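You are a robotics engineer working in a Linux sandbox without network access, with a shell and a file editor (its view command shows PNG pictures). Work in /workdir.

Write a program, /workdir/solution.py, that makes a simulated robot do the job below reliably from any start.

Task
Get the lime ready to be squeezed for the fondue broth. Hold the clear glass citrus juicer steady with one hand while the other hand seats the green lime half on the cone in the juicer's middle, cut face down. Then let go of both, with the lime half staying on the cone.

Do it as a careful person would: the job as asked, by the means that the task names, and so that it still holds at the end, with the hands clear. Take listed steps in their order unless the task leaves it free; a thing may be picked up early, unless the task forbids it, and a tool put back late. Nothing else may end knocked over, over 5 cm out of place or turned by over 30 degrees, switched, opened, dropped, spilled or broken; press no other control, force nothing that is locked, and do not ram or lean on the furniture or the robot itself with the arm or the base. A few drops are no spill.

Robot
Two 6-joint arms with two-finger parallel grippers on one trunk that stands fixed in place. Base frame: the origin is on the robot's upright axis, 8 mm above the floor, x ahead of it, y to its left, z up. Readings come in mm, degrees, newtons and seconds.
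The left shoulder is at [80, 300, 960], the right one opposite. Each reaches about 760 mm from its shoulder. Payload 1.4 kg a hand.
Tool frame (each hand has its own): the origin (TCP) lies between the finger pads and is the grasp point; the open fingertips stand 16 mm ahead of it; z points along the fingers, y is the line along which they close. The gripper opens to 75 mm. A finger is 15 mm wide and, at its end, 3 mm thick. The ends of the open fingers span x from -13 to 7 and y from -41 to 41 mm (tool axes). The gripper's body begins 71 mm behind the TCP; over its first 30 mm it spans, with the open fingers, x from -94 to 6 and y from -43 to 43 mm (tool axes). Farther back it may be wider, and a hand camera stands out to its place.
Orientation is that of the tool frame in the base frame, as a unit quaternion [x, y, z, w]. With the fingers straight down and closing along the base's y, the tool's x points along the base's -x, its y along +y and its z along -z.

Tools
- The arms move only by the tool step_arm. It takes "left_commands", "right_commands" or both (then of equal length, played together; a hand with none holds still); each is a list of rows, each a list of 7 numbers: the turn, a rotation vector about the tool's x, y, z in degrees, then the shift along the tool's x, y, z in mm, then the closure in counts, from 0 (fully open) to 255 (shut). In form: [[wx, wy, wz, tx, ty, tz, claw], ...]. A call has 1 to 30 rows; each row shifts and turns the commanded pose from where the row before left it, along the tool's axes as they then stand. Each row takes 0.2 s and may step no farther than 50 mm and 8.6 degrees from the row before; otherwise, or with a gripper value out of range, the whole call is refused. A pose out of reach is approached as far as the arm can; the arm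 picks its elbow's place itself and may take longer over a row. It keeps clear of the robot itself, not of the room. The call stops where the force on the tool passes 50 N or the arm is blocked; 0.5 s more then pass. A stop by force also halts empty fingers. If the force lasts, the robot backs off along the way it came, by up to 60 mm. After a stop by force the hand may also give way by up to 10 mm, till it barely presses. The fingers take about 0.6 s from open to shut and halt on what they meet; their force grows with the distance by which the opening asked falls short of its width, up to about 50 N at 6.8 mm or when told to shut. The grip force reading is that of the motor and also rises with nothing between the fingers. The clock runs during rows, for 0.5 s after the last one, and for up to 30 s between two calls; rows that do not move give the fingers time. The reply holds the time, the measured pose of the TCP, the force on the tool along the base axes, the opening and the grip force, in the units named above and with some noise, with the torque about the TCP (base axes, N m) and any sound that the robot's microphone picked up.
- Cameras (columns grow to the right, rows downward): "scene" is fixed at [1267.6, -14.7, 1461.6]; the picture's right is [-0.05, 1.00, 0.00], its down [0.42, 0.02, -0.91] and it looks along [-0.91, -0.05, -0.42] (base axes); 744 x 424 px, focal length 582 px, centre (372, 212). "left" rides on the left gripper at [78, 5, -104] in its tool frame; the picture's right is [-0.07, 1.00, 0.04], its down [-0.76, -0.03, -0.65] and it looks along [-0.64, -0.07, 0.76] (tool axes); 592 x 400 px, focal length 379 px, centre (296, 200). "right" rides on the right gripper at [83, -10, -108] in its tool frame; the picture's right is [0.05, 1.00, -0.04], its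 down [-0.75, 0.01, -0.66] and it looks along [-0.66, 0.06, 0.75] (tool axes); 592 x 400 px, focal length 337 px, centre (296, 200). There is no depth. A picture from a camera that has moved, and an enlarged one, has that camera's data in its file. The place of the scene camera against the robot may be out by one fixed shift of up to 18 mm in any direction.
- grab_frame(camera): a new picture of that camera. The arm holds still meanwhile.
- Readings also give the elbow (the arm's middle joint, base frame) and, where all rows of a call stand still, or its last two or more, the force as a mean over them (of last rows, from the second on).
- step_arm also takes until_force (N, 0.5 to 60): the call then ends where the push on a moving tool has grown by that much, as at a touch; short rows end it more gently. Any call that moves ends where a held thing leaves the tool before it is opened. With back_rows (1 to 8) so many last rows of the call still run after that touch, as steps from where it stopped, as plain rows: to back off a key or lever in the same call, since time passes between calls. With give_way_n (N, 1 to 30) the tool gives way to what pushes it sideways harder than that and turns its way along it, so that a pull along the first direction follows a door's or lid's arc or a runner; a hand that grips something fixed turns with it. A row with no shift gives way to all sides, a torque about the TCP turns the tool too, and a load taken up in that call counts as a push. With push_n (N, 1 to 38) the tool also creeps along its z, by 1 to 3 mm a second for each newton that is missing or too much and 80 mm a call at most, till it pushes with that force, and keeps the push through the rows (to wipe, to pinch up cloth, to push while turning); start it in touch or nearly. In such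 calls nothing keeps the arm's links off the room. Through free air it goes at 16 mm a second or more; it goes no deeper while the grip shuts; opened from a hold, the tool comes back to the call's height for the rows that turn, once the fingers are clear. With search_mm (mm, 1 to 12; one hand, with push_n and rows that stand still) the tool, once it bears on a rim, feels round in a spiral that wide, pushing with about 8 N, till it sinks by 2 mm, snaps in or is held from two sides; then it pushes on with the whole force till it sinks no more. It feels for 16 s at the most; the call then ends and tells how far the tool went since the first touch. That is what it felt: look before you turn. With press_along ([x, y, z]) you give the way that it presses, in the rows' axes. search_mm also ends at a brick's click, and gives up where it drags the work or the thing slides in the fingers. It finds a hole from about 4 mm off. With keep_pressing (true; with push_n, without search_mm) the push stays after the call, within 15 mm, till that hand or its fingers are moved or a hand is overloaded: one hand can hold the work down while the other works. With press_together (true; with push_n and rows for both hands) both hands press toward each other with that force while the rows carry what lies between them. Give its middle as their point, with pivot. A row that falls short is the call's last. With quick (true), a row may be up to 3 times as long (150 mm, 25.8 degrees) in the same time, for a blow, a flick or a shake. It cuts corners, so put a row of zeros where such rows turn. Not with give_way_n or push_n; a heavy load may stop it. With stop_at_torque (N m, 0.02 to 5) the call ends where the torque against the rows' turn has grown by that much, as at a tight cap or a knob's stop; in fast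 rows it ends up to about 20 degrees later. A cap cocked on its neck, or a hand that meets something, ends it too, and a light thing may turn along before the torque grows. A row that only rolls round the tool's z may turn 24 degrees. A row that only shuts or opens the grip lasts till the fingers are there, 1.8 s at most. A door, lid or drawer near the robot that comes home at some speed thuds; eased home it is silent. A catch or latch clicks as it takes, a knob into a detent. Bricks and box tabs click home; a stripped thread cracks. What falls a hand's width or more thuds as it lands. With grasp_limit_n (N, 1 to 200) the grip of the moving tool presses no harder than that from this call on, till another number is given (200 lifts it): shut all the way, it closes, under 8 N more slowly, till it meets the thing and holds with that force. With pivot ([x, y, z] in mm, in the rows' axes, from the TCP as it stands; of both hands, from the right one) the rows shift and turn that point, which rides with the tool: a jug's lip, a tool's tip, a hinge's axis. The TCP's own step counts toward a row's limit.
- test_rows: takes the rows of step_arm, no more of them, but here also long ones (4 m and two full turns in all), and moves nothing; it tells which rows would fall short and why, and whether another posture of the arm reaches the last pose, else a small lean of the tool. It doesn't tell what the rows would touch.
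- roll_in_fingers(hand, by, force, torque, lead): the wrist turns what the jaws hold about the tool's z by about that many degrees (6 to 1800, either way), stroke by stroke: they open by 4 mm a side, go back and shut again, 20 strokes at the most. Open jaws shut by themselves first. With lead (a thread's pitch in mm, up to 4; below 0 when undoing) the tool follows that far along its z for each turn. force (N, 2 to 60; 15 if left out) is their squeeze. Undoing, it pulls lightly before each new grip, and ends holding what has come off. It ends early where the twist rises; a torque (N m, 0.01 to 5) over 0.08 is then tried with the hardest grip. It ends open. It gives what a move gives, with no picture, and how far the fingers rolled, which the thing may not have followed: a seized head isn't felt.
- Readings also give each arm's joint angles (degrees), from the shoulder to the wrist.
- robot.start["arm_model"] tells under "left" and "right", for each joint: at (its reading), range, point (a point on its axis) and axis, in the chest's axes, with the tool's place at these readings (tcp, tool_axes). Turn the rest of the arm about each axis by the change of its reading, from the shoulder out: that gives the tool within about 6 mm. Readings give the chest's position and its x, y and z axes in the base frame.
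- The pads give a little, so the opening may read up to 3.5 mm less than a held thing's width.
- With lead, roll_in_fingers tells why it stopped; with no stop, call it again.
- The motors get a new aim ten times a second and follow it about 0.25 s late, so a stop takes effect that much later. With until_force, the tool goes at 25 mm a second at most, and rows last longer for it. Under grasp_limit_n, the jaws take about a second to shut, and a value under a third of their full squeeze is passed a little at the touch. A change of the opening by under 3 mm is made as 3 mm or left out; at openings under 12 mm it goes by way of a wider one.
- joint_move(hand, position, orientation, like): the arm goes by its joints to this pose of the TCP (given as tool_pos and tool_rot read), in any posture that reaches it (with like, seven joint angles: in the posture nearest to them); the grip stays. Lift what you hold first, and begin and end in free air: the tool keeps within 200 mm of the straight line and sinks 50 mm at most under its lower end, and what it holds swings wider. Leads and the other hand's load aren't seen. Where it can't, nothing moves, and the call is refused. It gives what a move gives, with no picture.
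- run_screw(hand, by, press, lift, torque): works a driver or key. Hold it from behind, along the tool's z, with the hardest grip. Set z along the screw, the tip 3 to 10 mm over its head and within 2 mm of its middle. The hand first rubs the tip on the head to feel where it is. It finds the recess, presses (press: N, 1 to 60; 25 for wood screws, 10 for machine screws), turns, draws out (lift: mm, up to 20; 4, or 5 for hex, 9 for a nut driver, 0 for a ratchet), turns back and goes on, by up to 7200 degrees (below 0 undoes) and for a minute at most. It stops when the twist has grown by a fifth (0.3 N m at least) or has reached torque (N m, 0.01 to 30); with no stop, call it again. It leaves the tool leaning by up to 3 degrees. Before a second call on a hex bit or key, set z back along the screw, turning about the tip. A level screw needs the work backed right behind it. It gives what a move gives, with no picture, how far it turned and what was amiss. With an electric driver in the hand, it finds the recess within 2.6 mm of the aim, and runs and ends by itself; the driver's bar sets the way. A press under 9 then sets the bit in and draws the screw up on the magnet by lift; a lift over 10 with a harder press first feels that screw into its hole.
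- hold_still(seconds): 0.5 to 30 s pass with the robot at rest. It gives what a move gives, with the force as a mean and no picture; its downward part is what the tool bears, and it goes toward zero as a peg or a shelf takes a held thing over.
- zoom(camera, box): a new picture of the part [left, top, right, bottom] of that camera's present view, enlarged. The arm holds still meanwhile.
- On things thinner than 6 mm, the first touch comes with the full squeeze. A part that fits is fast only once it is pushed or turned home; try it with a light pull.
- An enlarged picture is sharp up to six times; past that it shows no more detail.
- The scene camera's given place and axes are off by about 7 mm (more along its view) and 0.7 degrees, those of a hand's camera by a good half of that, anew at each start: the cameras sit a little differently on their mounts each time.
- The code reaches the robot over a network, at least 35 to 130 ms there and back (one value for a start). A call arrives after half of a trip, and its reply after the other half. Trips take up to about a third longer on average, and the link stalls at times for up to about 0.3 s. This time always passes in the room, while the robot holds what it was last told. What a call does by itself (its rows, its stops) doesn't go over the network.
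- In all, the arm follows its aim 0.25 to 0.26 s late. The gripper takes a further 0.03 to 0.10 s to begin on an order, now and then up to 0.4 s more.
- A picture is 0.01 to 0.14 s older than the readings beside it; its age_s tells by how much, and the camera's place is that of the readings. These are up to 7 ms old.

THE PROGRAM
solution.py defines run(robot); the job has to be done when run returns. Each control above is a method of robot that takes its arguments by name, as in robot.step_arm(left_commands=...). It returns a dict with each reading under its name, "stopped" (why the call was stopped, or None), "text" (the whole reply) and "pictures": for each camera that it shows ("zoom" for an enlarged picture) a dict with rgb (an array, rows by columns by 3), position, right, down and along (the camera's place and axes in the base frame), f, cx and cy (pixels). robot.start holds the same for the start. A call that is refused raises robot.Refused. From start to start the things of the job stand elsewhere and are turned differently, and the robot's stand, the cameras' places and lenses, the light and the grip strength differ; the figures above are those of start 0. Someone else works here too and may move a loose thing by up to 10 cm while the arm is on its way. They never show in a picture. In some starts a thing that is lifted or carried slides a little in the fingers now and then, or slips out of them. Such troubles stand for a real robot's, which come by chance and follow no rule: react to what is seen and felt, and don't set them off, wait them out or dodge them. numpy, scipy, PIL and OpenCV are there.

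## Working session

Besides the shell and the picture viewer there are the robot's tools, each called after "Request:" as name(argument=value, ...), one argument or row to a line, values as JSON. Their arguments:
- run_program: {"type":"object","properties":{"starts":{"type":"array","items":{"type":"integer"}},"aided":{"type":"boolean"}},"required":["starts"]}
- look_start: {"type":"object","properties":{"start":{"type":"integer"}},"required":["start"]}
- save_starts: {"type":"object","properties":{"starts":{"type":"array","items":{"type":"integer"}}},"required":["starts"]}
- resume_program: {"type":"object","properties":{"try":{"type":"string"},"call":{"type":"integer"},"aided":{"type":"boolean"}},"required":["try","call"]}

Start 0 reads:
t: 0.0
left_tool_pos: [306.7, 302.6, 1033.3]
left_tool_rot: [-0.001, 1.0, 0.003, 0.004]
left_ft_force: [-0.2, 0.1, -0.5]
left_ft_torque: [0.04, -0.01, -0.01]
left_grip_width: 75.0
left_grip_force: 0.0
left_joint angles: [-0.3, 4.8, 0.0, 87.4, 87.5, 90.4, -0.2]
left_elbow: [102.2, 299.9, 1222.9]
right_tool_pos: [236.3, -462.3, 1034.3]
right_tool_rot: [0.004, 1.0, -0.004, -0.002]
right_ft_force: [-1.2, 0.4, -0.3]
right_ft_torque: [-0.03, 0.03, -0.02]
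right_grip_width: 75.0
right_grip_force: 0.1
right_joint angles: [-36.2, 1.4, 0.0, 90.8, 87.7, 90.4, -35.7]
right_elbow: [80.9, -316.0, 1224.0]
chest position: [-0.0, -0.1, 960.1]
chest axes: [[1.0, 0.0, 0.0], [0.0, 1.0, 0.0], [0.0, 0.0, 1.0]]
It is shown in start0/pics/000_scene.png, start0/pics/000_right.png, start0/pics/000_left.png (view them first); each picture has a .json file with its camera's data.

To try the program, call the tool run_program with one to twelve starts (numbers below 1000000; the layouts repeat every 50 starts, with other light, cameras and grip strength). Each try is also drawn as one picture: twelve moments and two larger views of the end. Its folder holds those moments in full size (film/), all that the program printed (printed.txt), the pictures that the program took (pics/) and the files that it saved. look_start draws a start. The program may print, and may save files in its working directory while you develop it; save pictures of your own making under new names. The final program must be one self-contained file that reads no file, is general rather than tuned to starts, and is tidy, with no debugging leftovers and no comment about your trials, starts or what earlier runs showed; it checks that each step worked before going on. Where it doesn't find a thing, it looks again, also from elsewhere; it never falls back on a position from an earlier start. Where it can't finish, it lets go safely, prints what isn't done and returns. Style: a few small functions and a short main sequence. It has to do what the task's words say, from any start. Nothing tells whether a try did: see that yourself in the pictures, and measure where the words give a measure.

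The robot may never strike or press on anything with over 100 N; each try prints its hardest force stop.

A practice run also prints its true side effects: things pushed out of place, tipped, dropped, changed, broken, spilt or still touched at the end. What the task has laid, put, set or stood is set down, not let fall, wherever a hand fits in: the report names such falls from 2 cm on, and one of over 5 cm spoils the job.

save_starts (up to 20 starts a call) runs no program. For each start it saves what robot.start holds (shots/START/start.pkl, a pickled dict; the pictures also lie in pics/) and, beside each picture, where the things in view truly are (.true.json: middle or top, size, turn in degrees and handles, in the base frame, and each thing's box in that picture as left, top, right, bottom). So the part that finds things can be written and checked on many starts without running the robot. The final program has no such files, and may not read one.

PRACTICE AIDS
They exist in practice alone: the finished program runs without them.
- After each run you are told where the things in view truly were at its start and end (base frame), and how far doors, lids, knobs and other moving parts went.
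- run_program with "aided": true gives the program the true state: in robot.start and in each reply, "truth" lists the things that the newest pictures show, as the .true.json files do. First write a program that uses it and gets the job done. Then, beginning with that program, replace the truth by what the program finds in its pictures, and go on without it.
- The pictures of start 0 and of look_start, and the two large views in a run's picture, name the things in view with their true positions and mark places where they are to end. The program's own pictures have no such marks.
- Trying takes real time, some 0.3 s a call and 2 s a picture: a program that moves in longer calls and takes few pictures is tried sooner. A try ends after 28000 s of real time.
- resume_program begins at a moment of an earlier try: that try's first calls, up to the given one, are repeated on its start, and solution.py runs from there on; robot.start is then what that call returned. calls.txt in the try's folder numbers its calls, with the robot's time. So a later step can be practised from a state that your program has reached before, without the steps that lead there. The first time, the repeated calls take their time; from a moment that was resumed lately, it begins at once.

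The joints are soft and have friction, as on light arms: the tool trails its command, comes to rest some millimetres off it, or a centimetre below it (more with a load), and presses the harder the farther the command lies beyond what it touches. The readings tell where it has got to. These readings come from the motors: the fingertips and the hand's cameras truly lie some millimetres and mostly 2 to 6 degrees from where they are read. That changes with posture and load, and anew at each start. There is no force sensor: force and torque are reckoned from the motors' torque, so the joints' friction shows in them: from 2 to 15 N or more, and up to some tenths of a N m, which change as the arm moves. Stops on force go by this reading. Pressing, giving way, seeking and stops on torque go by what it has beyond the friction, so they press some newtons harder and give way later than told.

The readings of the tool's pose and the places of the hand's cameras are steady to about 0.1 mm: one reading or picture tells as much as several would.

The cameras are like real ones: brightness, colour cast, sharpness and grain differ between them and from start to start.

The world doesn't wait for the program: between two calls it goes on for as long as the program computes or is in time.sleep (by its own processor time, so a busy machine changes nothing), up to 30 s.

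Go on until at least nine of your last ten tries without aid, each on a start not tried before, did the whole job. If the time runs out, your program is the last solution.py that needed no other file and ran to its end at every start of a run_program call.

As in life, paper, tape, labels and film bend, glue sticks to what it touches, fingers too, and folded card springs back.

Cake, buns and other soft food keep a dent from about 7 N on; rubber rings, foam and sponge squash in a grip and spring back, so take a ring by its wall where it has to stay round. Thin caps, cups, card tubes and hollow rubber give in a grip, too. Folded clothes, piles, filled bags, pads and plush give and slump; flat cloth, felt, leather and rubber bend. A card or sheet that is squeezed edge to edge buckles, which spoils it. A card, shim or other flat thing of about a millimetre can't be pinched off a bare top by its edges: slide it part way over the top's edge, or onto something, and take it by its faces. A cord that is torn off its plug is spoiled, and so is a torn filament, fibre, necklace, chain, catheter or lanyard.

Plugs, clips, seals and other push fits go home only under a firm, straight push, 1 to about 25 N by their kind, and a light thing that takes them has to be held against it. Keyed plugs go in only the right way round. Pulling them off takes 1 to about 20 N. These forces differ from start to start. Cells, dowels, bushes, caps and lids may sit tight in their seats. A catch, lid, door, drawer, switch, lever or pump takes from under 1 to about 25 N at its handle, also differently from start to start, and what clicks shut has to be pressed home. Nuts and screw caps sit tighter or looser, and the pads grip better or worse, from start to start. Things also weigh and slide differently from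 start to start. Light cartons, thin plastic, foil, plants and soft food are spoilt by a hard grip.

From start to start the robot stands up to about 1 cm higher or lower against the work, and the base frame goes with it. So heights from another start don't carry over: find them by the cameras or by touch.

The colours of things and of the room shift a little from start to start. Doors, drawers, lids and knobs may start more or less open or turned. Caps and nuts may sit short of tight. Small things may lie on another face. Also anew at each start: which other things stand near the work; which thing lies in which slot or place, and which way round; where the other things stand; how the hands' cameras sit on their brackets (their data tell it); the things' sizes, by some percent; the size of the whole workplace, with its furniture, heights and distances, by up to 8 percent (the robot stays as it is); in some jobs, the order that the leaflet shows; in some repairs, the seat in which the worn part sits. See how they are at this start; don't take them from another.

```bash
cd /workdir; ls -laR . | head -50; cat start0/pics/*.json
```

```text
.:
total 16
drwxr-xr-x  4 agent agent 4096 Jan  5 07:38 .
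drwxr-xr-x 22 root  root  4096 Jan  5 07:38 ..
drwxr-xr-x  2 agent agent 4096 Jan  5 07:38 pics
drwxr-xr-x  3 agent agent 4096 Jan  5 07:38 start0

./pics:
total 8
drwxr-xr-x 2 agent agent 4096 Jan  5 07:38 .
drwxr-xr-x 4 agent agent 4096 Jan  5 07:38 ..

./start0:
total 12
drwxr-xr-x 3 agent agent 4096 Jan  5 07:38 .
drwxr-xr-x 4 agent agent 4096 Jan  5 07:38 ..
drwxr-xr-x 2 agent agent 4096 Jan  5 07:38 pics

./start0/pics:
total 1096
drwxr-xr-x 2 agent agent   4096 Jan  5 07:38 .
drwxr-xr-x 3 agent agent   4096 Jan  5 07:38 ..
-rw-r--r-- 1 agent agent    196 Jan  1  1970 000_left.json
-rw-r--r-- 1 agent agent 331757 Jan  1  1970 000_left.png
-rw-r--r-- 1 agent agent    196 Jan  1  1970 000_right.json
-rw-r--r-- 1 agent agent 282222 Jan  1  1970 000_right.png
-rw-r--r-- 1 agent agent    195 Jan  1  1970 000_scene.json
-rw-r--r-- 1 agent agent 484838 Jan  1  1970 000_scene.png
{"position": [226.5, 306.6, 1137.1], "right": [0.0648, 0.9974, -0.0295], "down": [0.7582, -0.03, 0.6513], "along": [0.6488, -0.0645, -0.7582], "f": 379.3, "cx": 296.0, "cy": 200.0, "age_s": 0.111}{"position": [152.4, -470.3, 1143.9], "right": [-0.044, 0.9986, 0.0301], "down": [0.7563, 0.0136, 0.6541], "along": [0.6528, 0.0516, -0.7558], "f": 336.9, "cx": 296.0, "cy": 200.0, "age_s": 0.133}{"position": [1267.6, -14.7, 1461.6], "right": [-0.05, 0.9987, 0.0], "down": [0.4166, 0.0209, -0.9089], "along": [-0.9077, -0.0455, -0.4171], "f": 582.5, "cx": 372.0, "cy": 212.0, "age_s": 0.121}
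```

View /workdir/start0/pics/000_scene.png

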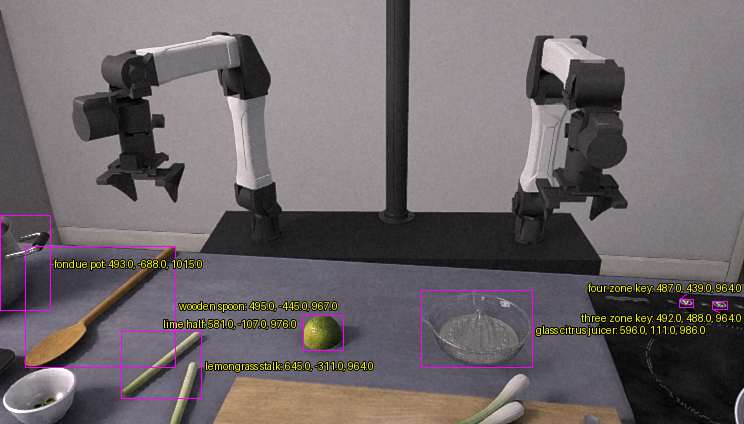

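View /workdir/start0/pics/000_right.png

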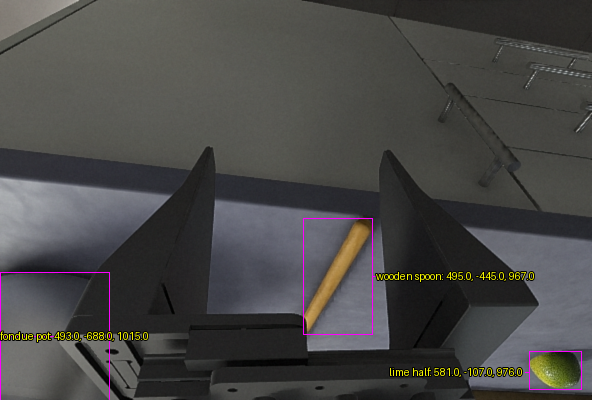

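View /workdir/start0/pics/000_left.png

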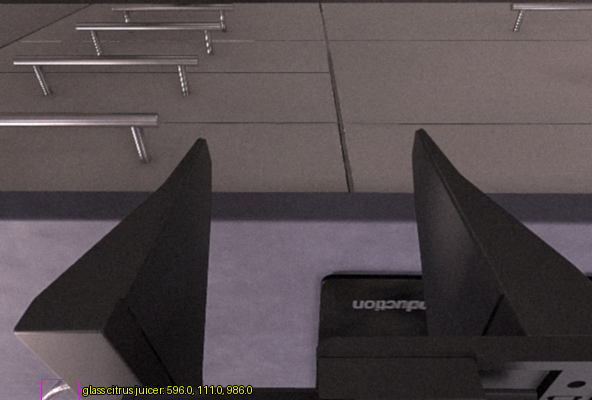

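Request:
save_starts(
  starts=[0,1,2,3,4,5,6,7,8,9,10,11,12,13,14,15,16,17,18,19],
)

```text
shots/0: start.pkl, pics/000_scene.true.json, pics/000_right.true.json, pics/000_left.true.json
shots/1: start.pkl, pics/000_scene.true.json, pics/000_right.true.json, pics/000_left.true.json
shots/2: start.pkl, pics/000_scene.true.json, pics/000_right.true.json, pics/000_left.true.json
shots/3: start.pkl, pics/000_scene.true.json, pics/000_right.true.json, pics/000_left.true.json
shots/4: start.pkl, pics/000_scene.true.json, pics/000_right.true.json, pics/000_left.true.json
shots/5: start.pkl, pics/000_scene.true.json, pics/000_right.true.json, pics/000_left.true.json
shots/6: start.pkl, pics/000_scene.true.json, pics/000_right.true.json, pics/000_left.true.json
shots/7: start.pkl, pics/000_scene.true.json, pics/000_right.true.json, pics/000_left.true.json
shots/8: start.pkl, pics/000_scene.true.json, pics/000_right.true.json, pics/000_left.true.json
shots/9: start.pkl, pics/000_scene.true.json, pics/000_right.true.json, pics/000_left.true.json
shots/10: start.pkl, pics/000_scene.true.json, pics/000_right.true.json, pics/000_left.true.json
shots/11: start.pkl, pics/000_scene.true.json, pics/000_right.true.json, pics/000_left.true.json
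shots/12: start.pkl, pics/000_scene.true.json, pics/000_right.true.json, pics/000_left.true.json
shots/13: start.pkl, pics/000_scene.true.json, pics/000_right.true.json, pics/000_left.true.json
shots/14: start.pkl, pics/000_scene.true.json, pics/000_right.true.json, pics/000_left.true.json
shots/15: start.pkl, pics/000_scene.true.json, pics/000_right.true.json, pics/000_left.true.json
shots/16: start.pkl, pics/000_scene.true.json, pics/000_right.true.json, pics/000_left.true.json
shots/17: start.pkl, pics/000_scene.true.json, pics/000_right.true.json, pics/000_left.true.json
shots/18: start.pkl, pics/000_scene.true.json, pics/000_right.true.json, pics/000_left.true.json
shots/19: start.pkl, pics/000_scene.true.json, pics/000_right.true.json, pics/000_left.true.json
```

```bash
cd /workdir; ls -R shots | head -40; nproc; python3 -V
```

```text
shots:
0
1
10
11
12
13
14
15
16
17
18
19
2
3
4
5
6
7
8
9

shots/0:
pics
start.pkl

shots/0/pics:
000_left.json
000_left.png
000_left.true.json
000_right.json
000_right.png
000_right.true.json
000_scene.json
000_scene.png
000_scene.true.json

shots/1:
pics
start.pkl
2
Python 3.13.15
```

```bash
cd /workdir; cat shots/0/pics/000_scene.true.json; echo; python3 -c "
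import pickle
d=pickle.load(open('shots/0/start.pkl','rb'))
for k,v in d.items():
    if k=='pictures': print({a:{c:(e if c!='rgb' else e.shape) for c,e in b.items()} for a,b in v.items()})
    else: print(k,v)
"
```

```text
{"time_s": 0.0, "things": [{"name": "glass citrus juicer", "centre": [596.0, 111.0, 986.0], "size": [139.0, 157.0, 54.0], "yaw": -94.0, "tilt": 0, "foot_top_z": [959.0, 1013.0], "box": [421, 290, 532, 367]}, {"name": "lime half", "centre": [581.0, -107.0, 976.0], "size": [54.0, 51.0, 34.0], "yaw": -112.0, "tilt": 0, "foot_top_z": [959.0, 993.0], "box": [303, 315, 343, 350]}, {"name": "juicer cone", "top": [586.0, 112.0, 989.0], "size": [43.0, 43.0], "yaw": 45.0}, {"name": "four zone key", "centre": [487.0, 439.0, 964.0], "handles": [[487.0, 439.0, 966.0]], "moves": "slides", "axis": [0.0, 0.0, -1.0], "now": -0.0, "shut_open": [0.0, 2.0], "box": [679, 299, 693, 307]}, {"name": "three zone key", "centre": [492.0, 488.0, 964.0], "handles": [[492.0, 488.0, 966.0]], "moves": "slides", "axis": [0.0, 0.0, -1.0], "now": -0.0, "shut_open": [0.0, 2.0], "box": [712, 301, 727, 309]}, {"name": "wooden spoon", "centre": [495.0, -445.0, 967.0], "size": [345.0, 56.0, 17.0], "yaw": -11.0, "tilt": 0, "foot_top_z": [959.0, 976.0], "handles": [[427.0, -431.0, 966.0]], "box": [25, 246, 175, 367]}, {"name": "fondue pot", "centre": [493.0, -688.0, 1015.0], "size": [278.0, 187.0, 112.0], "yaw": -75.0, "tilt": 0, "foot_top_z": [959.0, 1071.0], "box": [0, 215, 50, 310]}, {"name": "lemongrass stalk", "centre": [645.0, -311.0, 964.0], "size": [134.0, 12.0, 11.0], "yaw": -24.0, "tilt": 1, "foot_top_z": [959.0, 970.0], "box": [121, 331, 201, 398]}]}
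stopped None
text t: 0.0
left_tool_pos: [306.7, 302.6, 1033.3]
left_tool_rot: [-0.001, 1.0, 0.003, 0.004]
left_ft_force: [-0.2, 0.1, -0.5]
left_ft_torque: [0.04, -0.01, -0.01]
left_grip_width: 75.0
left_grip_force: 0.0
left_joint angles: [-0.3, 4.8, 0.0, 87.4, 87.5, 90.4, -0.2]
left_elbow: [102.2, 299.9, 1222.9]
right_tool_pos: [236.3, -462.3, 1034.3]
right_tool_rot: [0.004, 1.0, -0.004, -0.002]
right_ft_force: [-1.2, 0.4, -0.3]
right_ft_torque: [-0.03, 0.03, -0.02]
right_grip_width: 75.0
right_grip_force: 0.1
right_joint angles: [-36.2, 1.4, 0.0, 90.8, 87.7, 90.4, -35.7]
right_elbow: [80.9, -316.0, 1224.0]
chest position: [-0.0, -0.1, 960.1]
chest axes: [[1.0, 0.0, 0.0], [0.0, 1.0, 0.0], [0.0, 0.0, 1.0]]
t 0.0
left_tool_pos [306.7, 302.6, 1033.3]
left_tool_rot [-0.001, 1.0, 0.003, 0.004]
left_ft_force [-0.2, 0.1, -0.5]
left_ft_torque [0.04, -0.01, -0.01]
left_grip_width 75.0
left_grip_force 0.0
left_joint angles [-0.3, 4.8, 0.0, 87.4, 87.5, 90.4, -0.2]
left_elbow [102.2, 299.9, 1222.9]
right_tool_pos [236.3, -462.3, 1034.3]
right_tool_rot [0.004, 1.0, -0.004, -0.002]
right_ft_force [-1.2, 0.4, -0.3]
right_ft_torque [-0.03, 0.03, -0.02]
right_grip_width 75.0
right_grip_force 0.1
right_joint angles [-36.2, 1.4, 0.0, 90.8, 87.7, 90.4, -35.7]
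right_elbow [80.9, -316.0, 1224.0]
chest position [-0.0, -0.1, 960.1]
chest axes [[1.0, 0.0, 0.0], [0.0, 1.0, 0.0], [0.0, 0.0, 1.0]]
{'scene': {'position': array([1267.6,  -14.7, 1461.6]), 'right': array([-0.05  ,  0.9987,  0.    ]), 'down': array([ 0.4166,  0.0209, -0.9089]), 'along': array([-0.9077, -0.0455, -0.4171]), 'f': 582.5, 'cx': 372.0, 'cy': 212.0, 'age_s': 0.121, 'rgb': (424, 744, 3)}, 'right': {'position': array([ 152.4, -470.3, 1143.9]), 'right': array([-0.044 ,  0.9986,  0.0301]), 'down': array([0.7563, 0.0136, 0.6541]), 'along': array([ 0.6528,  0.0516, -0.7558]), 'f': 336.9, 'cx': 296.0, 'cy': 200.0, 'age_s': 0.133, 'rgb': (400, 592, 3)}, 'left': {'position': array([ 226.5,  306.6, 1137.1]), 'right': array([ 0.0648,  0.9974, -0.0295]), 'down': array([ 0.7582, -0.03  ,  0.6513]), 'along': array([ 0.6488, -0.0645, -0.7582]), 'f': 379.3, 'cx': 296.0, 'cy': 200.0, 'age_s': 0.111, 'rgb': (400, 592, 3)}}
arm_model {'left': {'at': [-0.3, 4.76, 0.0, 87.4, 87.46, 90.39, -0.22], 'range': [[-148.0, 173.0], [-88.0, 118.0], [0.0, 0.0], [2.0, 175.0], [-88.0, 88.0], [2.0, 178.0], [-118.0, 118.0]], 'point': [[60.0, 300.0, -40.9], [80.0, 300.1, 0.0], [80.0, 300.1, 0.0], [101.9, 300.2, 263.1], [349.0, 301.5, 313.8], [389.0, 301.7, 240.1], [349.7, 301.8, 204.5]], 'axis': [[0.0, 0.0, -1.0], [-0.0053, 1.0, 0.0], [0.0, 0.0, 0.0], [-0.0053, 1.0, 0.0], [-0.0053, 1.0, 0.0], [1.0, 0.0053, 0.0067], [-0.0067, -0.0069, 1.0]], 'slides': [False, False, False, False, False, False, False], 'tcp': [306.6, 302.6, 73.2], 'tool_axes': [[-1.0, -0.0014, -0.0067], [-0.0015, 1.0, 0.0069], [0.0067, 0.0069, -1.0]]}, 'right': {'at': [-36.17, 1.39, 0.0, 90.84, 87.7, 90.45, -35.73], 'range': [[-148.0, 173.0], [-88.0, 118.0], [0.0, 0.0], [2.0, 175.0], [-88.0, 88.0], [2.0, 178.0], [-118.0, 118.0]], 'point':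 [[60.0, -300.0, -40.9], [76.2, -311.8, 0.0], [76.2, -311.8, 0.0], [81.3, -315.6, 263.9], [280.8, -461.4, 314.3], [312.8, -484.8, 240.4], [280.8, -461.8, 205.0]], 'axis': [[0.0, 0.0, 1.0], [0.5902, 0.8072, 0.0], [0.0, 0.0, 0.0], [0.5902, 0.8072, 0.0], [0.5902, 0.8072, 0.0], [-0.8072, 0.5902, -0.0012], [-0.0037, -0.007, -1.0]], 'slides': [False, False, False, False, False, False, False], 'tcp': [236.3, -462.3, 74.2], 'tool_axes': [[-1.0, 0.0077, 0.0036], [0.0077, 0.9999, -0.007], [-0.0037, -0.007, -1.0]]}}
```

Request:
save_starts(
  starts=[20,21,22,23,24,25,26,27,28,29,30,31,32,33,34],
)

```text
shots/20: start.pkl, pics/000_scene.true.json, pics/000_right.true.json, pics/000_left.true.json
shots/21: start.pkl, pics/000_scene.true.json, pics/000_right.true.json, pics/000_left.true.json
shots/22: start.pkl, pics/000_scene.true.json, pics/000_right.true.json, pics/000_left.true.json
shots/23: start.pkl, pics/000_scene.true.json, pics/000_right.true.json, pics/000_left.true.json
shots/24: start.pkl, pics/000_scene.true.json, pics/000_right.true.json, pics/000_left.true.json
shots/25: start.pkl, pics/000_scene.true.json, pics/000_right.true.json, pics/000_left.true.json
shots/26: start.pkl, pics/000_scene.true.json, pics/000_right.true.json, pics/000_left.true.json
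shots/27: start.pkl, pics/000_scene.true.json, pics/000_right.true.json, pics/000_left.true.json
shots/28: start.pkl, pics/000_scene.true.json, pics/000_right.true.json, pics/000_left.true.json
shots/29: start.pkl, pics/000_scene.true.json, pics/000_right.true.json, pics/000_left.true.json
shots/30: start.pkl, pics/000_scene.true.json, pics/000_right.true.json, pics/000_left.true.json
shots/31: start.pkl, pics/000_scene.true.json, pics/000_right.true.json, pics/000_left.true.json
shots/32: start.pkl, pics/000_scene.true.json, pics/000_right.true.json, pics/000_left.true.json
shots/33: start.pkl, pics/000_scene.true.json, pics/000_right.true.json, pics/000_left.true.json
shots/34: start.pkl, pics/000_scene.true.json, pics/000_right.true.json, pics/000_left.true.json
```

```bash
cd /workdir; mkdir -p dev; cat > dev/summ.py <<'E'
import json,pickle,numpy as np
from PIL import Image
for s in range(35):
    d=pickle.load(open(f'shots/{s}/start.pkl','rb'))
    T={}
    for c in ('scene','left','right'):
        for t in json.load(open(f'shots/{s}/pics/000_{c}.true.json'))['things']: T[t['name']]=t
    j=T.get('glass citrus juicer');l=T.get('lime half');c=T.get('juicer cone')
    p=d['pictures']['scene']
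    print(s,'J',j['centre'],j['size'],j['yaw'],j['foot_top_z'],'C',c and c['top'],c and c['size'],'L',l['centre'],l['size'],l['yaw'],l['tilt'],'cam',p['position'],p['f'], d['left_tool_pos'],d['right_tool_pos'])
    print('     ',[(k,v.get('centre')) for k,v in T.items() if k not in('glass citrus juicer','lime half','juicer cone')])
for k in range(3):
    ims=[pickle.load(open(f'shots/{s}/start.pkl','rb'))['pictures']['scene']['rgb'] for s in range(k*12,min(35,k*12+12))]
    while len(ims)<12: ims.append(ims[0]*0)
    Image.fromarray(np.vstack([np.hstack(ims[i*3:i*3+3]) for i in range(4)])).save(f'dev/m{k}.png')
E
python3 dev/summ.py
```

```text
0 J [596.0, 111.0, 986.0] [139.0, 157.0, 54.0] -94.0 [959.0, 1013.0] C [586.0, 112.0, 989.0] [43.0, 43.0] L [581.0, -107.0, 976.0] [54.0, 51.0, 34.0] -112.0 0 cam [1267.6  -14.7 1461.6] 582.5 [306.7, 302.6, 1033.3] [236.3, -462.3, 1034.3]
      [('four zone key', [487.0, 439.0, 964.0]), ('three zone key', [492.0, 488.0, 964.0]), ('wooden spoon', [495.0, -445.0, 967.0]), ('fondue pot', [493.0, -688.0, 1015.0]), ('lemongrass stalk', [645.0, -311.0, 964.0])]
1 J [439.0, 202.0, 1004.0] [139.0, 157.0, 54.0] 151.0 [977.0, 1031.0] C [444.0, 211.0, 1007.0] [43.0, 43.0] L [539.0, -20.0, 994.0] [54.0, 52.0, 34.0] -45.0 0 cam [1176.8 -296.1 1416.4] 582.5 [306.9, 300.0, 1032.9] [237.9, -461.5, 1034.5]
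      [('four zone key', [372.0, 460.0, 982.0]), ('curry jar', [465.0, 440.0, 1036.0]), ('lid', [507.0, -238.0, 1211.0]), ('paprika jar', [568.0, 402.0, 1036.0]), ('washing-up liquid bottle', [507.0, -238.0, 1097.0]), ('wooden spoon', [569.0, -403.0, 985.0]), ('top utensil unit drawer', [587.0, 100.0, 847.0]), ('spring onion', [737.0, 171.0, 1010.0]), ('fondue pot', [619.0, -641.0, 1033.0])]
2 J [524.0, 75.0, 975.0] [137.0, 155.0, 53.0] 96.0 [948.0, 1001.0] C [534.0, 76.0, 977.0] [42.0, 42.0] L [465.0, -125.0, 965.0] [53.0, 51.0, 34.0] -97.0 0 cam [1198.9  -31.4 1432.8] 582.5 [310.9, 302.5, 1032.7] [237.5, -461.1, 1034.0]
      [('chilli sauce bottle', [514.0, 286.0, 1045.0]), ('lid', [657.0, 233.0, 1133.0]), ('four zone key', [463.0, 478.0, 953.0]), ('wooden spoon', [502.0, -395.0, 956.0]), ('fondue pot', [509.0, -634.0, 1003.0]), ('turmeric jar', [504.0, -277.0, 1001.0]), ('soy sauce bottle', [657.0, 233.0, 1043.0]), ('top utensil unit drawer', [608.0, 90.0, 819.0])]
3 J [550.0, 104.0, 895.0] [125.0, 141.0, 49.0] -23.0 [870.0, 919.0] C [546.0, 95.0, 898.0] [39.0, 39.0] L [529.0, -63.0, 886.0] [49.0, 46.0, 31.0] 60.0 0 cam [1174.   275.2 1212.4] 582.5 [393.5, 300.8, 887.8] [396.9, -303.7, 883.6]
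      [('four zone key', [475.0, 391.0, 875.0]), ('three zone key', [470.0, 434.0, 875.0]), ('two zone key', [466.0, 478.0, 875.0]), ('wooden spoon', [642.0, -389.0, 878.0]), ('washing-up liquid bottle', [699.0, -124.0, 978.0]), ('top utensil unit drawer', [664.0, 64.0, 753.0]), ('lemongrass stalk', [790.0, -188.0, 875.0]), ('lid', [699.0, -124.0, 1081.0]), ('saucepan', [741.0, 465.0, 926.0]), ('store cupboard door', [528.0, -475.0, 493.0])]
4 J [545.0, -59.0, 967.0] [134.0, 152.0, 53.0] 131.0 [941.0, 993.0] C [553.0, -52.0, 970.0] [42.0, 42.0] L [391.0, -85.0, 957.0] [52.0, 50.0, 33.0] 17.0 0 cam [1142.8  177.7 1405.4] 582.5 [305.3, 297.6, 1033.3] [236.4, -463.0, 1034.6]
      [('four zone key', [423.0, 430.0, 946.0]), ('three zone key', [424.0, 477.0, 946.0]), ('two zone key', [425.0, 523.0, 946.0]), ('fragrant rice box', [559.0, 205.0, 1029.0]), ('wooden spoon', [498.0, -426.0, 949.0]), ('lid', [486.0, -252.0, 1039.0]), ('cumin jar', [486.0, -252.0, 993.0]), ('fondue pot', [514.0, -660.0, 995.0]), ('top utensil unit drawer', [581.0, 55.0, 815.0]), ('spring onion', [693.0, 105.0, 972.0])]
5 J [396.0, 138.0, 855.0] [119.0, 135.0, 47.0] -82.0 [832.0, 878.0] C [387.0, 137.0, 857.0] [37.0, 37.0] L [426.0, -58.0, 846.0] [47.0, 44.0, 29.0] 31.0 0 cam [1027.8  503.6 1186.5] 582.5 [229.1, 492.5, 1032.4] [396.6, -301.0, 884.5]
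      [('wooden spoon', [452.0, -367.0, 839.0]), ('lemongrass stalk', [611.0, -248.0, 836.0]), ('two zone key', [363.0, 472.0, 836.0]), ('one zone key', [362.0, 513.0, 836.0]), ('three zone key', [363.0, 430.0, 836.0]), ('plus key', [362.0, 577.0, 836.0]), ('four zone key', [364.0, 389.0, 836.0]), ('minus key', [361.0, 619.0, 836.0]), ('fondue pot', [474.0, -576.0, 880.0]), ('power key', [361.0, 660.0, 836.0]), ('turmeric jar', [562.0, -46.0, 878.0]), ('lid', [562.0, -46.0, 919.0])]
6 J [537.0, 282.0, 966.0] [134.0, 152.0, 52.0] 8.0 [940.0, 993.0] C [538.0, 272.0, 969.0] [42.0, 42.0] L [589.0, -146.0, 957.0] [52.0, 50.0, 33.0] 102.0 0 cam [ 809.1 -856.2 1268.4] 582.5 [306.0, 301.4, 1033.3] [236.5, -462.4, 1034.3]
      [('fondue pot', [555.0, -564.0, 994.0]), ('lid', [498.0, -213.0, 1038.0]), ('curry jar', [498.0, -213.0, 992.0]), ('wooden spoon', [553.0, -330.0, 948.0])]
7 J [488.0, 123.0, 873.0] [122.0, 139.0, 48.0] 119.0 [849.0, 897.0] C [496.0, 128.0, 876.0] [38.0, 38.0] L [601.0, -134.0, 864.0] [48.0, 45.0, 30.0] 87.0 0 cam [1043.5 -443.6 1245.2] 582.5 [394.1, 296.6, 888.4] [302.8, -302.2, 884.9]
      [('four zone key', [389.0, 387.0, 854.0]), ('three zone key', [386.0, 429.0, 854.0]), ('two zone key', [384.0, 472.0, 854.0]), ('wooden spoon', [515.0, -385.0, 857.0]), ('washing-up liquid bottle', [543.0, -272.0, 955.0]), ('lid', [543.0, -272.0, 1056.0]), ('spring onion', [694.0, 113.0, 878.0]), ('top utensil unit drawer', [558.0, 57.0, 734.0]), ('teaspoon', [712.0, 219.0, 877.0]), ('saucepan', [653.0, 446.0, 904.0]), ('fondue pot', [546.0, -597.0, 899.0]), ('lemongrass stalk', [677.0, -185.0, 854.0])]
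8 J [611.0, 163.0, 989.0] [137.0, 156.0, 54.0] -19.0 [962.0, 1016.0] C [607.0, 153.0, 992.0] [43.0, 43.0] L [646.0, -183.0, 979.0] [54.0, 51.0, 34.0] 70.0 0 cam [  86.7 1084.9 1419.2] 582.5 [304.6, 300.0, 884.1] [305.0, -300.7, 884.0]
      [('four zone key', [534.0, 415.0, 967.0]), ('three zone key', [532.0, 463.0, 967.0]), ('paprika jar', [591.0, -333.0, 1015.0]), ('two zone key', [530.0, 511.0, 967.0]), ('lid', [604.0, 421.0, 1150.0]), ('one zone key', [527.0, 559.0, 967.0]), ('soy sauce bottle', [604.0, 421.0, 1061.0]), ('plus key', [524.0, 633.0, 967.0]), ('wooden spoon', [667.0, -453.0, 970.0]), ('minus key', [521.0, 680.0, 967.0])]
9 J [665.0, 102.0, 1000.0] [138.0, 157.0, 54.0] -96.0 [973.0, 1027.0] C [655.0, 104.0, 1003.0] [43.0, 43.0] L [594.0, -95.0, 990.0] [54.0, 51.0, 34.0] 113.0 0 cam [ 660.8  747.1 1429.7] 582.5 [398.2, 300.7, 886.0] [398.5, -303.6, 884.5]
      [('wooden spoon', [656.0, -349.0, 981.0]), ('store cupboard door', [545.0, -436.0, 555.0]), ('top utensil unit drawer', [773.0, 136.0, 843.0]), ('chilli sauce bottle', [778.0, 336.0, 1078.0]), ('fondue pot', [697.0, -599.0, 1028.0])]
10 J [493.0, 110.0, 988.0] [137.0, 155.0, 54.0] 96.0 [961.0, 1015.0] C [503.0, 111.0, 991.0] [43.0, 43.0] L [661.0, -176.0, 978.0] [54.0, 51.0, 34.0] 167.0 0 cam [1284.8 -187.9 1315.3] 582.5 [236.2, 463.4, 1034.2] [306.1, -297.8, 884.3]
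      [('two zone key', [442.0, 497.0, 966.0]), ('three zone key', [447.0, 449.0, 966.0]), ('one zone key', [438.0, 544.0, 966.0]), ('four zone key', [451.0, 401.0, 966.0]), ('plus key', [431.0, 617.0, 966.0]), ('minus key', [427.0, 665.0, 966.0]), ('power key', [422.0, 713.0, 966.0]), ('chilli sauce bottle', [542.0, -84.0, 1065.0]), ('wooden spoon', [624.0, -458.0, 969.0]), ('lid', [542.0, -84.0, 1163.0])]
11 J [481.0, 152.0, 858.0] [121.0, 137.0, 47.0] -85.0 [835.0, 882.0] C [472.0, 151.0, 861.0] [37.0, 37.0] L [516.0, -56.0, 849.0] [47.0, 45.0, 30.0] -72.0 0 cam [1361.8 -304.9 1440.3] 582.5 [398.3, 303.5, 885.6] [398.3, -300.8, 884.6]
      [('four zone key', [377.0, 377.0, 839.0]), ('three zone key', [377.0, 419.0, 839.0]), ('wooden spoon', [471.0, -390.0, 841.0]), ('lemongrass stalk', [637.0, -196.0, 839.0]), ('spring onion slice', [645.0, -323.0, 842.0]), ('small garnish bowl', [648.0, -330.0, 852.0]), ('spring onion', [647.0, 112.0, 863.0]), ('fondue pot', [493.0, -600.0, 883.0]), ('saucepan', [640.0, 426.0, 889.0]), ('teaspoon', [707.0, 199.0, 862.0]), ('kitchen scale tare button', [627.0, -555.0, 852.0])]
12 J [483.0, 48.0, 888.0] [123.0, 139.0, 48.0] 60.0 [864.0, 912.0] C [491.0, 43.0, 891.0] [38.0, 38.0] L [462.0, -195.0, 879.0] [48.0, 46.0, 30.0] -173.0 0 cam [1099.7 -220.6 1276.1] 582.5 [305.9, 302.5, 884.2] [305.6, -299.7, 884.1]
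      [('four zone key', [406.0, 406.0, 869.0]), ('three zone key', [406.0, 449.0, 869.0]), ('wooden spoon', [483.0, -356.0, 871.0]), ('two zone key', [407.0, 492.0, 869.0]), ('one zone key', [407.0, 535.0, 869.0]), ('soy sauce bottle', [576.0, 219.0, 953.0]), ('lemongrass stalk', [612.0, -190.0, 869.0]), ('lid', [576.0, 219.0, 1037.0]), ('fondue pot', [495.0, -590.0, 914.0]), ('top utensil unit drawer', [552.0, 65.0, 749.0]), ('spring onion', [668.0, 125.0, 893.0]), ('store cupboard door', [357.0, -447.0, 492.0]), ('second utensil unit drawer', [552.0, 65.0, 612.0])]
13 J [414.0, 96.0, 847.0] [119.0, 135.0, 47.0] -140.0 [824.0, 871.0] C [409.0, 103.0, 850.0] [37.0, 37.0] L [361.0, -37.0, 839.0] [46.0, 44.0, 29.0] -74.0 0 cam [ 927.3  120.5 1246.6] 582.5 [293.1, 157.9, 1026.9] [258.7, -83.6, 1027.0]
      [('lid', [557.0, 239.0, 911.0]), ('funnel', [441.0, 364.0, 884.0]), ('paprika jar', [557.0, 239.0, 870.0]), ('four zone key', [356.0, 400.0, 829.0]), ('pepper mill', [565.0, -40.0, 905.0]), ('three zone key', [353.0, 441.0, 829.0]), ('two zone key', [351.0, 483.0, 829.0]), ('spring onion', [682.0, 155.0, 852.0]), ('top utensil unit drawer', [523.0, 81.0, 712.0]), ('wooden spoon', [485.0, -350.0, 831.0]), ('lemongrass stalk', [646.0, -205.0, 828.0])]
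14 J [631.0, 110.0, 962.0] [135.0, 153.0, 53.0] -153.0 [935.0, 988.0] C [627.0, 119.0, 965.0] [42.0, 42.0] L [789.0, -48.0, 952.0] [53.0, 50.0, 33.0] 117.0 0 cam [1300.6  376.3 1373.3] 582.5 [307.8, 300.5, 884.9] [397.8, -297.6, 884.4]
      [('four zone key', [552.0, 394.0, 941.0]), ('fragrant rice box', [627.0, -242.0, 1031.0]), ('paprika jar', [565.0, 351.0, 993.0]), ('three zone key', [548.0, 440.0, 941.0]), ('two zone key', [544.0, 487.0, 941.0]), ('lid', [670.0, 319.0, 1039.0]), ('one zone key', [540.0, 534.0, 941.0]), ('wooden spoon', [714.0, -453.0, 944.0]), ('coriander jar', [670.0, 319.0, 993.0]), ('lemongrass stalk', [822.0, -236.0, 940.0])]
15 J [495.0, 120.0, 899.0] [126.0, 143.0, 49.0] 139.0 [874.0, 923.0] C [501.0, 127.0, 901.0] [39.0, 39.0] L [483.0, -265.0, 890.0] [49.0, 47.0, 31.0] 80.0 0 cam [1155.7 -208.7 1358.9] 582.5 [309.4, 299.7, 1032.8] [237.1, -462.7, 1034.4]
      [('lid', [525.0, 367.0, 1042.0]), ('four zone key', [460.0, 373.0, 879.0]), ('chilli sauce bottle', [525.0, 367.0, 963.0]), ('three zone key', [465.0, 416.0, 879.0]), ('two zone key', [470.0, 460.0, 879.0]), ('wooden spoon', [451.0, -430.0, 882.0]), ('one zone key', [475.0, 503.0, 879.0]), ('fondue pot', [445.0, -651.0, 925.0]), ('plus key', [483.0, 570.0, 879.0]), ('small garnish bowl', [641.0, -394.0, 892.0]), ('lemongrass stalk', [625.0, -318.0, 879.0])]
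16 J [525.0, 106.0, 878.0] [122.0, 138.0, 48.0] -134.0 [855.0, 902.0] C [519.0, 112.0, 881.0] [38.0, 38.0] L [559.0, -146.0, 870.0] [47.0, 45.0, 30.0] -136.0 0 cam [1083.5 -369.1 1238.7] 582.5 [396.6, 302.7, 886.5] [398.6, -302.8, 885.6]
      [('four zone key', [430.0, 428.0, 859.0]), ('wooden spoon', [530.0, -343.0, 862.0]), ('three zone key', [429.0, 470.0, 859.0]), ('two zone key', [428.0, 512.0, 859.0]), ('one zone key', [427.0, 555.0, 859.0]), ('fondue pot', [554.0, -554.0, 904.0]), ('top utensil unit drawer', [588.0, 95.0, 741.0]), ('lemongrass stalk', [695.0, -153.0, 859.0]), ('spring onion', [776.0, 127.0, 883.0]), ('teaspoon', [775.0, 235.0, 882.0]), ('second utensil unit drawer', [588.0, 95.0, 605.0]), ('store cupboard door', [413.0, -417.0, 487.0])]
17 J [428.0, 31.0, 862.0] [121.0, 137.0, 47.0] -81.0 [838.0, 886.0] C [420.0, 29.0, 865.0] [38.0, 38.0] L [459.0, -173.0, 853.0] [47.0, 45.0, 30.0] -171.0 0 cam [ 825.3  540.5 1238.1] 582.5 [397.3, 300.9, 885.0] [396.1, -299.9, 884.2]
      [('four zone key', [390.0, 386.0, 843.0]), ('wooden spoon', [452.0, -385.0, 846.0]), ('three zone key', [391.0, 428.0, 843.0]), ('paprika jar', [523.0, 189.0, 885.0]), ('lid', [553.0, -60.0, 927.0]), ('lemongrass stalk', [566.0, -185.0, 843.0]), ('small garnish bowl', [631.0, -333.0, 856.0]), ('coriander jar', [553.0, -60.0, 885.0]), ('spring onion', [610.0, 84.0, 867.0]), ('fondue pot', [465.0, -596.0, 887.0]), ('kitchen scale tare button', [601.0, -558.0, 856.0])]
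18 J [409.0, 10.0, 877.0] [124.0, 140.0, 48.0] -79.0 [853.0, 902.0] C [400.0, 8.0, 880.0] [38.0, 38.0] L [438.0, -251.0, 868.0] [48.0, 46.0, 30.0] 119.0 0 cam [1000.4  364.9 1153.7] 582.5 [398.5, 297.5, 885.2] [397.0, -303.1, 884.2]
      [('four zone key', [403.0, 344.0, 858.0]), ('three zone key', [406.0, 387.0, 858.0]), ('wooden spoon', [427.0, -445.0, 861.0]), ('lemongrass stalk', [622.0, -275.0, 857.0]), ('small garnish bowl', [612.0, -402.0, 871.0]), ('fondue pot', [430.0, -662.0, 903.0]), ('spring onion', [644.0, 21.0, 882.0])]
19 J [720.0, 78.0, 1002.0] [139.0, 157.0, 54.0] 122.0 [975.0, 1029.0] C [729.0, 83.0, 1005.0] [43.0, 43.0] L [719.0, -99.0, 992.0] [54.0, 52.0, 34.0] 138.0 0 cam [ 276.7 -714.5 1421.5] 417.6 [397.5, 299.1, 885.4] [397.4, -299.5, 884.4]
      [('wooden spoon', [767.0, -415.0, 984.0])]
20 J [450.0, 183.0, 959.0] [134.0, 152.0, 53.0] -151.0 [933.0, 985.0] C [445.0, 192.0, 962.0] [42.0, 42.0] L [418.0, -121.0, 949.0] [52.0, 50.0, 33.0] -35.0 0 cam [1133.9 -378.2 1325.3] 582.5 [306.3, 300.2, 1033.4] [234.7, -460.3, 1033.9]
      [('four zone key', [346.0, 479.0, 938.0]), ('three zone key', [341.0, 526.0, 938.0]), ('two zone key', [336.0, 573.0, 938.0]), ('one zone key', [331.0, 619.0, 938.0]), ('lid', [546.0, -235.0, 1031.0]), ('coriander jar', [604.0, 148.0, 985.0]), ('wooden spoon', [530.0, -359.0, 941.0]), ('fondue pot', [577.0, -589.0, 987.0]), ('top utensil unit drawer', [551.0, 129.0, 807.0]), ('spring onion', [692.0, 234.0, 964.0]), ('turmeric jar', [546.0, -235.0, 985.0])]
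21 J [583.0, 41.0, 973.0] [134.0, 152.0, 53.0] 20.0 [947.0, 999.0] C [586.0, 32.0, 976.0] [42.0, 42.0] L [507.0, -179.0, 963.0] [52.0, 50.0, 33.0] 32.0 0 cam [ 526.2  738.8 1385.4] 582.5 [299.8, 243.8, 885.3] [305.5, -301.0, 884.4]
      [('funnel', [629.0, -378.0, 1017.0]), ('wooden spoon', [651.0, -520.0, 955.0])]
22 J [595.0, 226.0, 995.0] [139.0, 157.0, 54.0] -61.0 [968.0, 1022.0] C [586.0, 222.0, 998.0] [43.0, 43.0] L [679.0, 10.0, 985.0] [54.0, 52.0, 34.0] 48.0 0 cam [ 462.8  849.3 1243.6] 582.5 [306.7, 302.5, 895.0] [305.7, -300.0, 884.4]
      [('wooden spoon', [608.0, -395.0, 976.0]), ('funnel', [627.0, 508.0, 1038.0]), ('store cupboard door', [469.0, -470.0, 548.0])]
23 J [587.0, 141.0, 991.0] [137.0, 156.0, 54.0] -6.0 [964.0, 1018.0] C [586.0, 130.0, 994.0] [43.0, 43.0] L [574.0, -96.0, 981.0] [54.0, 51.0, 34.0] 80.0 0 cam [1023.3 -533.4 1381.7] 582.5 [398.2, 301.5, 893.7] [400.9, -297.9, 890.6]
      [('wooden spoon', [653.0, -346.0, 973.0]), ('four zone key', [579.0, 543.0, 969.0]), ('three zone key', [579.0, 591.0, 969.0]), ('top utensil unit drawer', [748.0, 163.0, 835.0]), ('store cupboard door', [537.0, -412.0, 548.0]), ('two zone key', [579.0, 639.0, 969.0]), ('one zone key', [579.0, 687.0, 969.0]), ('second utensil unit drawer', [748.0, 163.0, 682.0])]
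24 J [522.0, 107.0, 996.0] [138.0, 156.0, 54.0] 148.0 [969.0, 1023.0] C [527.0, 116.0, 999.0] [43.0, 43.0] L [503.0, -121.0, 986.0] [54.0, 51.0, 34.0] 135.0 0 cam [1228.8  112.4 1439.7] 582.5 [305.7, 302.5, 1032.6] [237.6, -460.7, 1033.6]
      [('funnel', [502.0, 346.0, 1034.0]), ('wooden spoon', [480.0, -337.0, 977.0]), ('fondue pot', [552.0, -542.0, 1025.0]), ('top utensil unit drawer', [578.0, 195.0, 839.0]), ('spring onion', [711.0, 274.0, 1001.0]), ('turmeric jar', [584.0, -22.0, 1022.0]), ('lid', [584.0, -22.0, 1070.0])]
25 J [501.0, 102.0, 945.0] [132.0, 150.0, 52.0] 119.0 [919.0, 971.0] C [509.0, 106.0, 948.0] [41.0, 41.0] L [594.0, -242.0, 935.0] [52.0, 49.0, 33.0] -22.0 0 cam [1259.7  -60.1 1320.3] 582.5 [237.7, 460.9, 1034.1] [304.2, -299.8, 884.0]
      [('two zone key', [384.0, 493.0, 924.0]), ('three zone key', [389.0, 447.0, 924.0]), ('one zone key', [379.0, 539.0, 924.0]), ('four zone key', [394.0, 401.0, 924.0]), ('plus key', [371.0, 609.0, 924.0]), ('minus key', [366.0, 655.0, 924.0]), ('wooden spoon', [577.0, -423.0, 927.0]), ('lemongrass stalk', [741.0, -275.0, 924.0])]
26 J [662.0, 61.0, 893.0] [124.0, 140.0, 48.0] -174.0 [869.0, 918.0] C [661.0, 70.0, 896.0] [38.0, 38.0] L [673.0, -143.0, 885.0] [48.0, 46.0, 30.0] -68.0 0 cam [1107.5 -535.6 1296.2] 582.5 [396.3, 299.2, 885.0] [398.4, -302.0, 884.5]
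      [('cumin jar', [704.0, 252.0, 917.0]), ('lid', [704.0, 252.0, 960.0]), ('wooden spoon', [726.0, -313.0, 877.0]), ('top utensil unit drawer', [782.0, 132.0, 753.0])]
27 J [560.0, 124.0, 975.0] [135.0, 153.0, 53.0] -105.0 [948.0, 1001.0] C [551.0, 126.0, 978.0] [42.0, 42.0] L [747.0, 29.0, 965.0] [53.0, 50.0, 33.0] -114.0 0 cam [1321.9  -75.1 1415.5] 582.5 [305.5, 297.7, 885.0] [398.7, -299.1, 885.0]
      [('four zone key', [511.0, 480.0, 953.0]), ('three zone key', [506.0, 527.0, 953.0]), ('wooden spoon', [689.0, -362.0, 956.0]), ('two zone key', [501.0, 574.0, 953.0]), ('turmeric jar', [656.0, 309.0, 1001.0]), ('one zone key', [496.0, 620.0, 953.0]), ('lid', [656.0, 309.0, 1047.0]), ('store cupboard door', [566.0, -455.0, 541.0]), ('lemongrass stalk', [807.0, -209.0, 953.0]), ('top utensil unit drawer', [714.0, 127.0, 822.0])]
28 J [496.0, -3.0, 894.0] [124.0, 141.0, 49.0] -169.0 [870.0, 918.0] C [494.0, 6.0, 897.0] [38.0, 38.0] L [670.0, -179.0, 885.0] [48.0, 46.0, 31.0] -175.0 0 cam [1174.6 -314.4 1177.2] 582.5 [396.3, 299.1, 884.7] [399.2, -303.3, 884.2]
      [('four zone key', [521.0, 278.0, 874.0]), ('three zone key', [523.0, 321.0, 874.0]), ('two zone key', [524.0, 365.0, 874.0]), ('one zone key', [525.0, 408.0, 874.0]), ('plus key', [528.0, 474.0, 874.0]), ('minus key', [529.0, 517.0, 874.0]), ('wooden spoon', [579.0, -512.0, 877.0]), ('lemongrass stalk', [714.0, -317.0, 875.0]), ('top utensil unit drawer', [663.0, -70.0, 753.0]), ('small garnish bowl', [763.0, -460.0, 887.0]), ('top pan unit pan drawer', [681.0, 557.0, 751.0]), ('second utensil unit drawer', [663.0, -70.0, 615.0])]
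29 J [503.0, 50.0, 975.0] [135.0, 153.0, 53.0] -148.0 [948.0, 1001.0] C [498.0, 59.0, 978.0] [42.0, 42.0] L [518.0, -252.0, 965.0] [53.0, 50.0, 33.0] 31.0 0 cam [ 904.5  622.6 1271.3] 582.5 [307.0, 300.6, 902.8] [303.1, -372.2, 903.5]
      [('wooden spoon', [538.0, -457.0, 957.0]), ('lemongrass stalk', [737.0, -302.0, 954.0]), ('store cupboard door', [426.0, -538.0, 540.0]), ('top utensil unit drawer', [636.0, 26.0, 821.0]), ('fondue pot', [579.0, -694.0, 1003.0])]
30 J [472.0, 142.0, 889.0] [124.0, 141.0, 49.0] 89.0 [864.0, 913.0] C [481.0, 142.0, 891.0] [39.0, 39.0] L [527.0, -138.0, 880.0] [49.0, 46.0, 31.0] 129.0 0 cam [ 984.9  405.5 1335.4] 582.5 [306.8, 299.9, 886.9] [397.5, -297.0, 886.0]
      [('four zone key', [398.0, 375.0, 869.0]), ('wooden spoon', [468.0, -416.0, 872.0]), ('three zone key', [399.0, 419.0, 869.0]), ('two zone key', [400.0, 462.0, 869.0]), ('lemongrass stalk', [643.0, -259.0, 869.0]), ('small garnish bowl', [652.0, -361.0, 882.0]), ('lid', [553.0, 363.0, 960.0]), ('fondue pot', [484.0, -633.0, 915.0]), ('top utensil unit drawer', [545.0, 29.0, 748.0]), ('kitchen scale', [707.0, -540.0, 873.0]), ('spring onion', [661.0, 73.0, 894.0]), ('spring onion leaf', [726.0, -45.0, 890.0])]
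31 J [454.0, 77.0, 861.0] [121.0, 137.0, 47.0] -27.0 [838.0, 885.0] C [450.0, 69.0, 864.0] [37.0, 37.0] L [538.0, -105.0, 853.0] [47.0, 45.0, 30.0] 76.0 0 cam [ 963.2  463.6 1133.7] 582.5 [396.6, 299.9, 885.0] [398.1, -301.4, 884.4]
      [('four zone key', [414.0, 324.0, 842.0]), ('three zone key', [414.0, 367.0, 842.0]), ('two zone key', [414.0, 409.0, 842.0]), ('wooden spoon', [493.0, -443.0, 845.0]), ('lemongrass stalk', [650.0, -319.0, 842.0]), ('small garnish bowl', [671.0, -388.0, 855.0]), ('saucepan', [678.0, 368.0, 892.0]), ('spring onion', [715.0, 46.0, 866.0]), ('fondue pot', [512.0, -655.0, 886.0]), ('spring onion leaf', [747.0, -71.0, 866.0])]
32 J [551.0, 32.0, 968.0] [136.0, 154.0, 53.0] 179.0 [941.0, 994.0] C [551.0, 42.0, 970.0] [42.0, 42.0] L [555.0, -188.0, 958.0] [53.0, 51.0, 34.0] -86.0 0 cam [1031.   503.7 1373.3] 582.5 [307.5, 300.1, 884.9] [305.9, -300.5, 884.3]
      [('pepper mill', [560.0, -358.0, 1044.0]), ('soy sauce bottle', [584.0, 265.0, 1038.0]), ('wooden spoon', [561.0, -461.0, 949.0]), ('lid', [584.0, 265.0, 1129.0]), ('store cupboard door', [435.0, -485.0, 529.0]), ('top utensil unit drawer', [667.0, 74.0, 813.0]), ('lemongrass stalk', [736.0, -193.0, 946.0])]
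33 J [754.0, 121.0, 988.0] [139.0, 157.0, 54.0] 172.0 [961.0, 1016.0] C [755.0, 132.0, 991.0] [43.0, 43.0] L [666.0, -166.0, 978.0] [54.0, 52.0, 34.0] 108.0 0 cam [ 751.2 -810.6 1341.3] 582.5 [395.9, 300.0, 884.9] [398.1, -300.7, 884.4]
      [('cumin jar', [596.0, 269.0, 1015.0]), ('lid', [609.0, -12.0, 1150.0]), ('measuring jug', [710.0, 439.0, 1045.0]), ('chilli sauce bottle', [609.0, -12.0, 1058.0]), ('store cupboard door', [559.0, -505.0, 541.0])]
34 J [604.0, 22.0, 980.0] [137.0, 155.0, 54.0] -23.0 [953.0, 1007.0] C [600.0, 12.0, 983.0] [42.0, 42.0] L [547.0, -154.0, 970.0] [53.0, 51.0, 34.0] -29.0 0 cam [1204.6  376.8 1237.4] 582.5 [295.7, 244.5, 887.3] [306.9, -301.8, 884.5]
      [('wooden spoon', [598.0, -351.0, 961.0]), ('top utensil unit drawer', [657.0, 124.0, 825.0]), ('store cupboard door', [483.0, -460.0, 540.0]), ('second utensil unit drawer', [657.0, 124.0, 673.0])]
```

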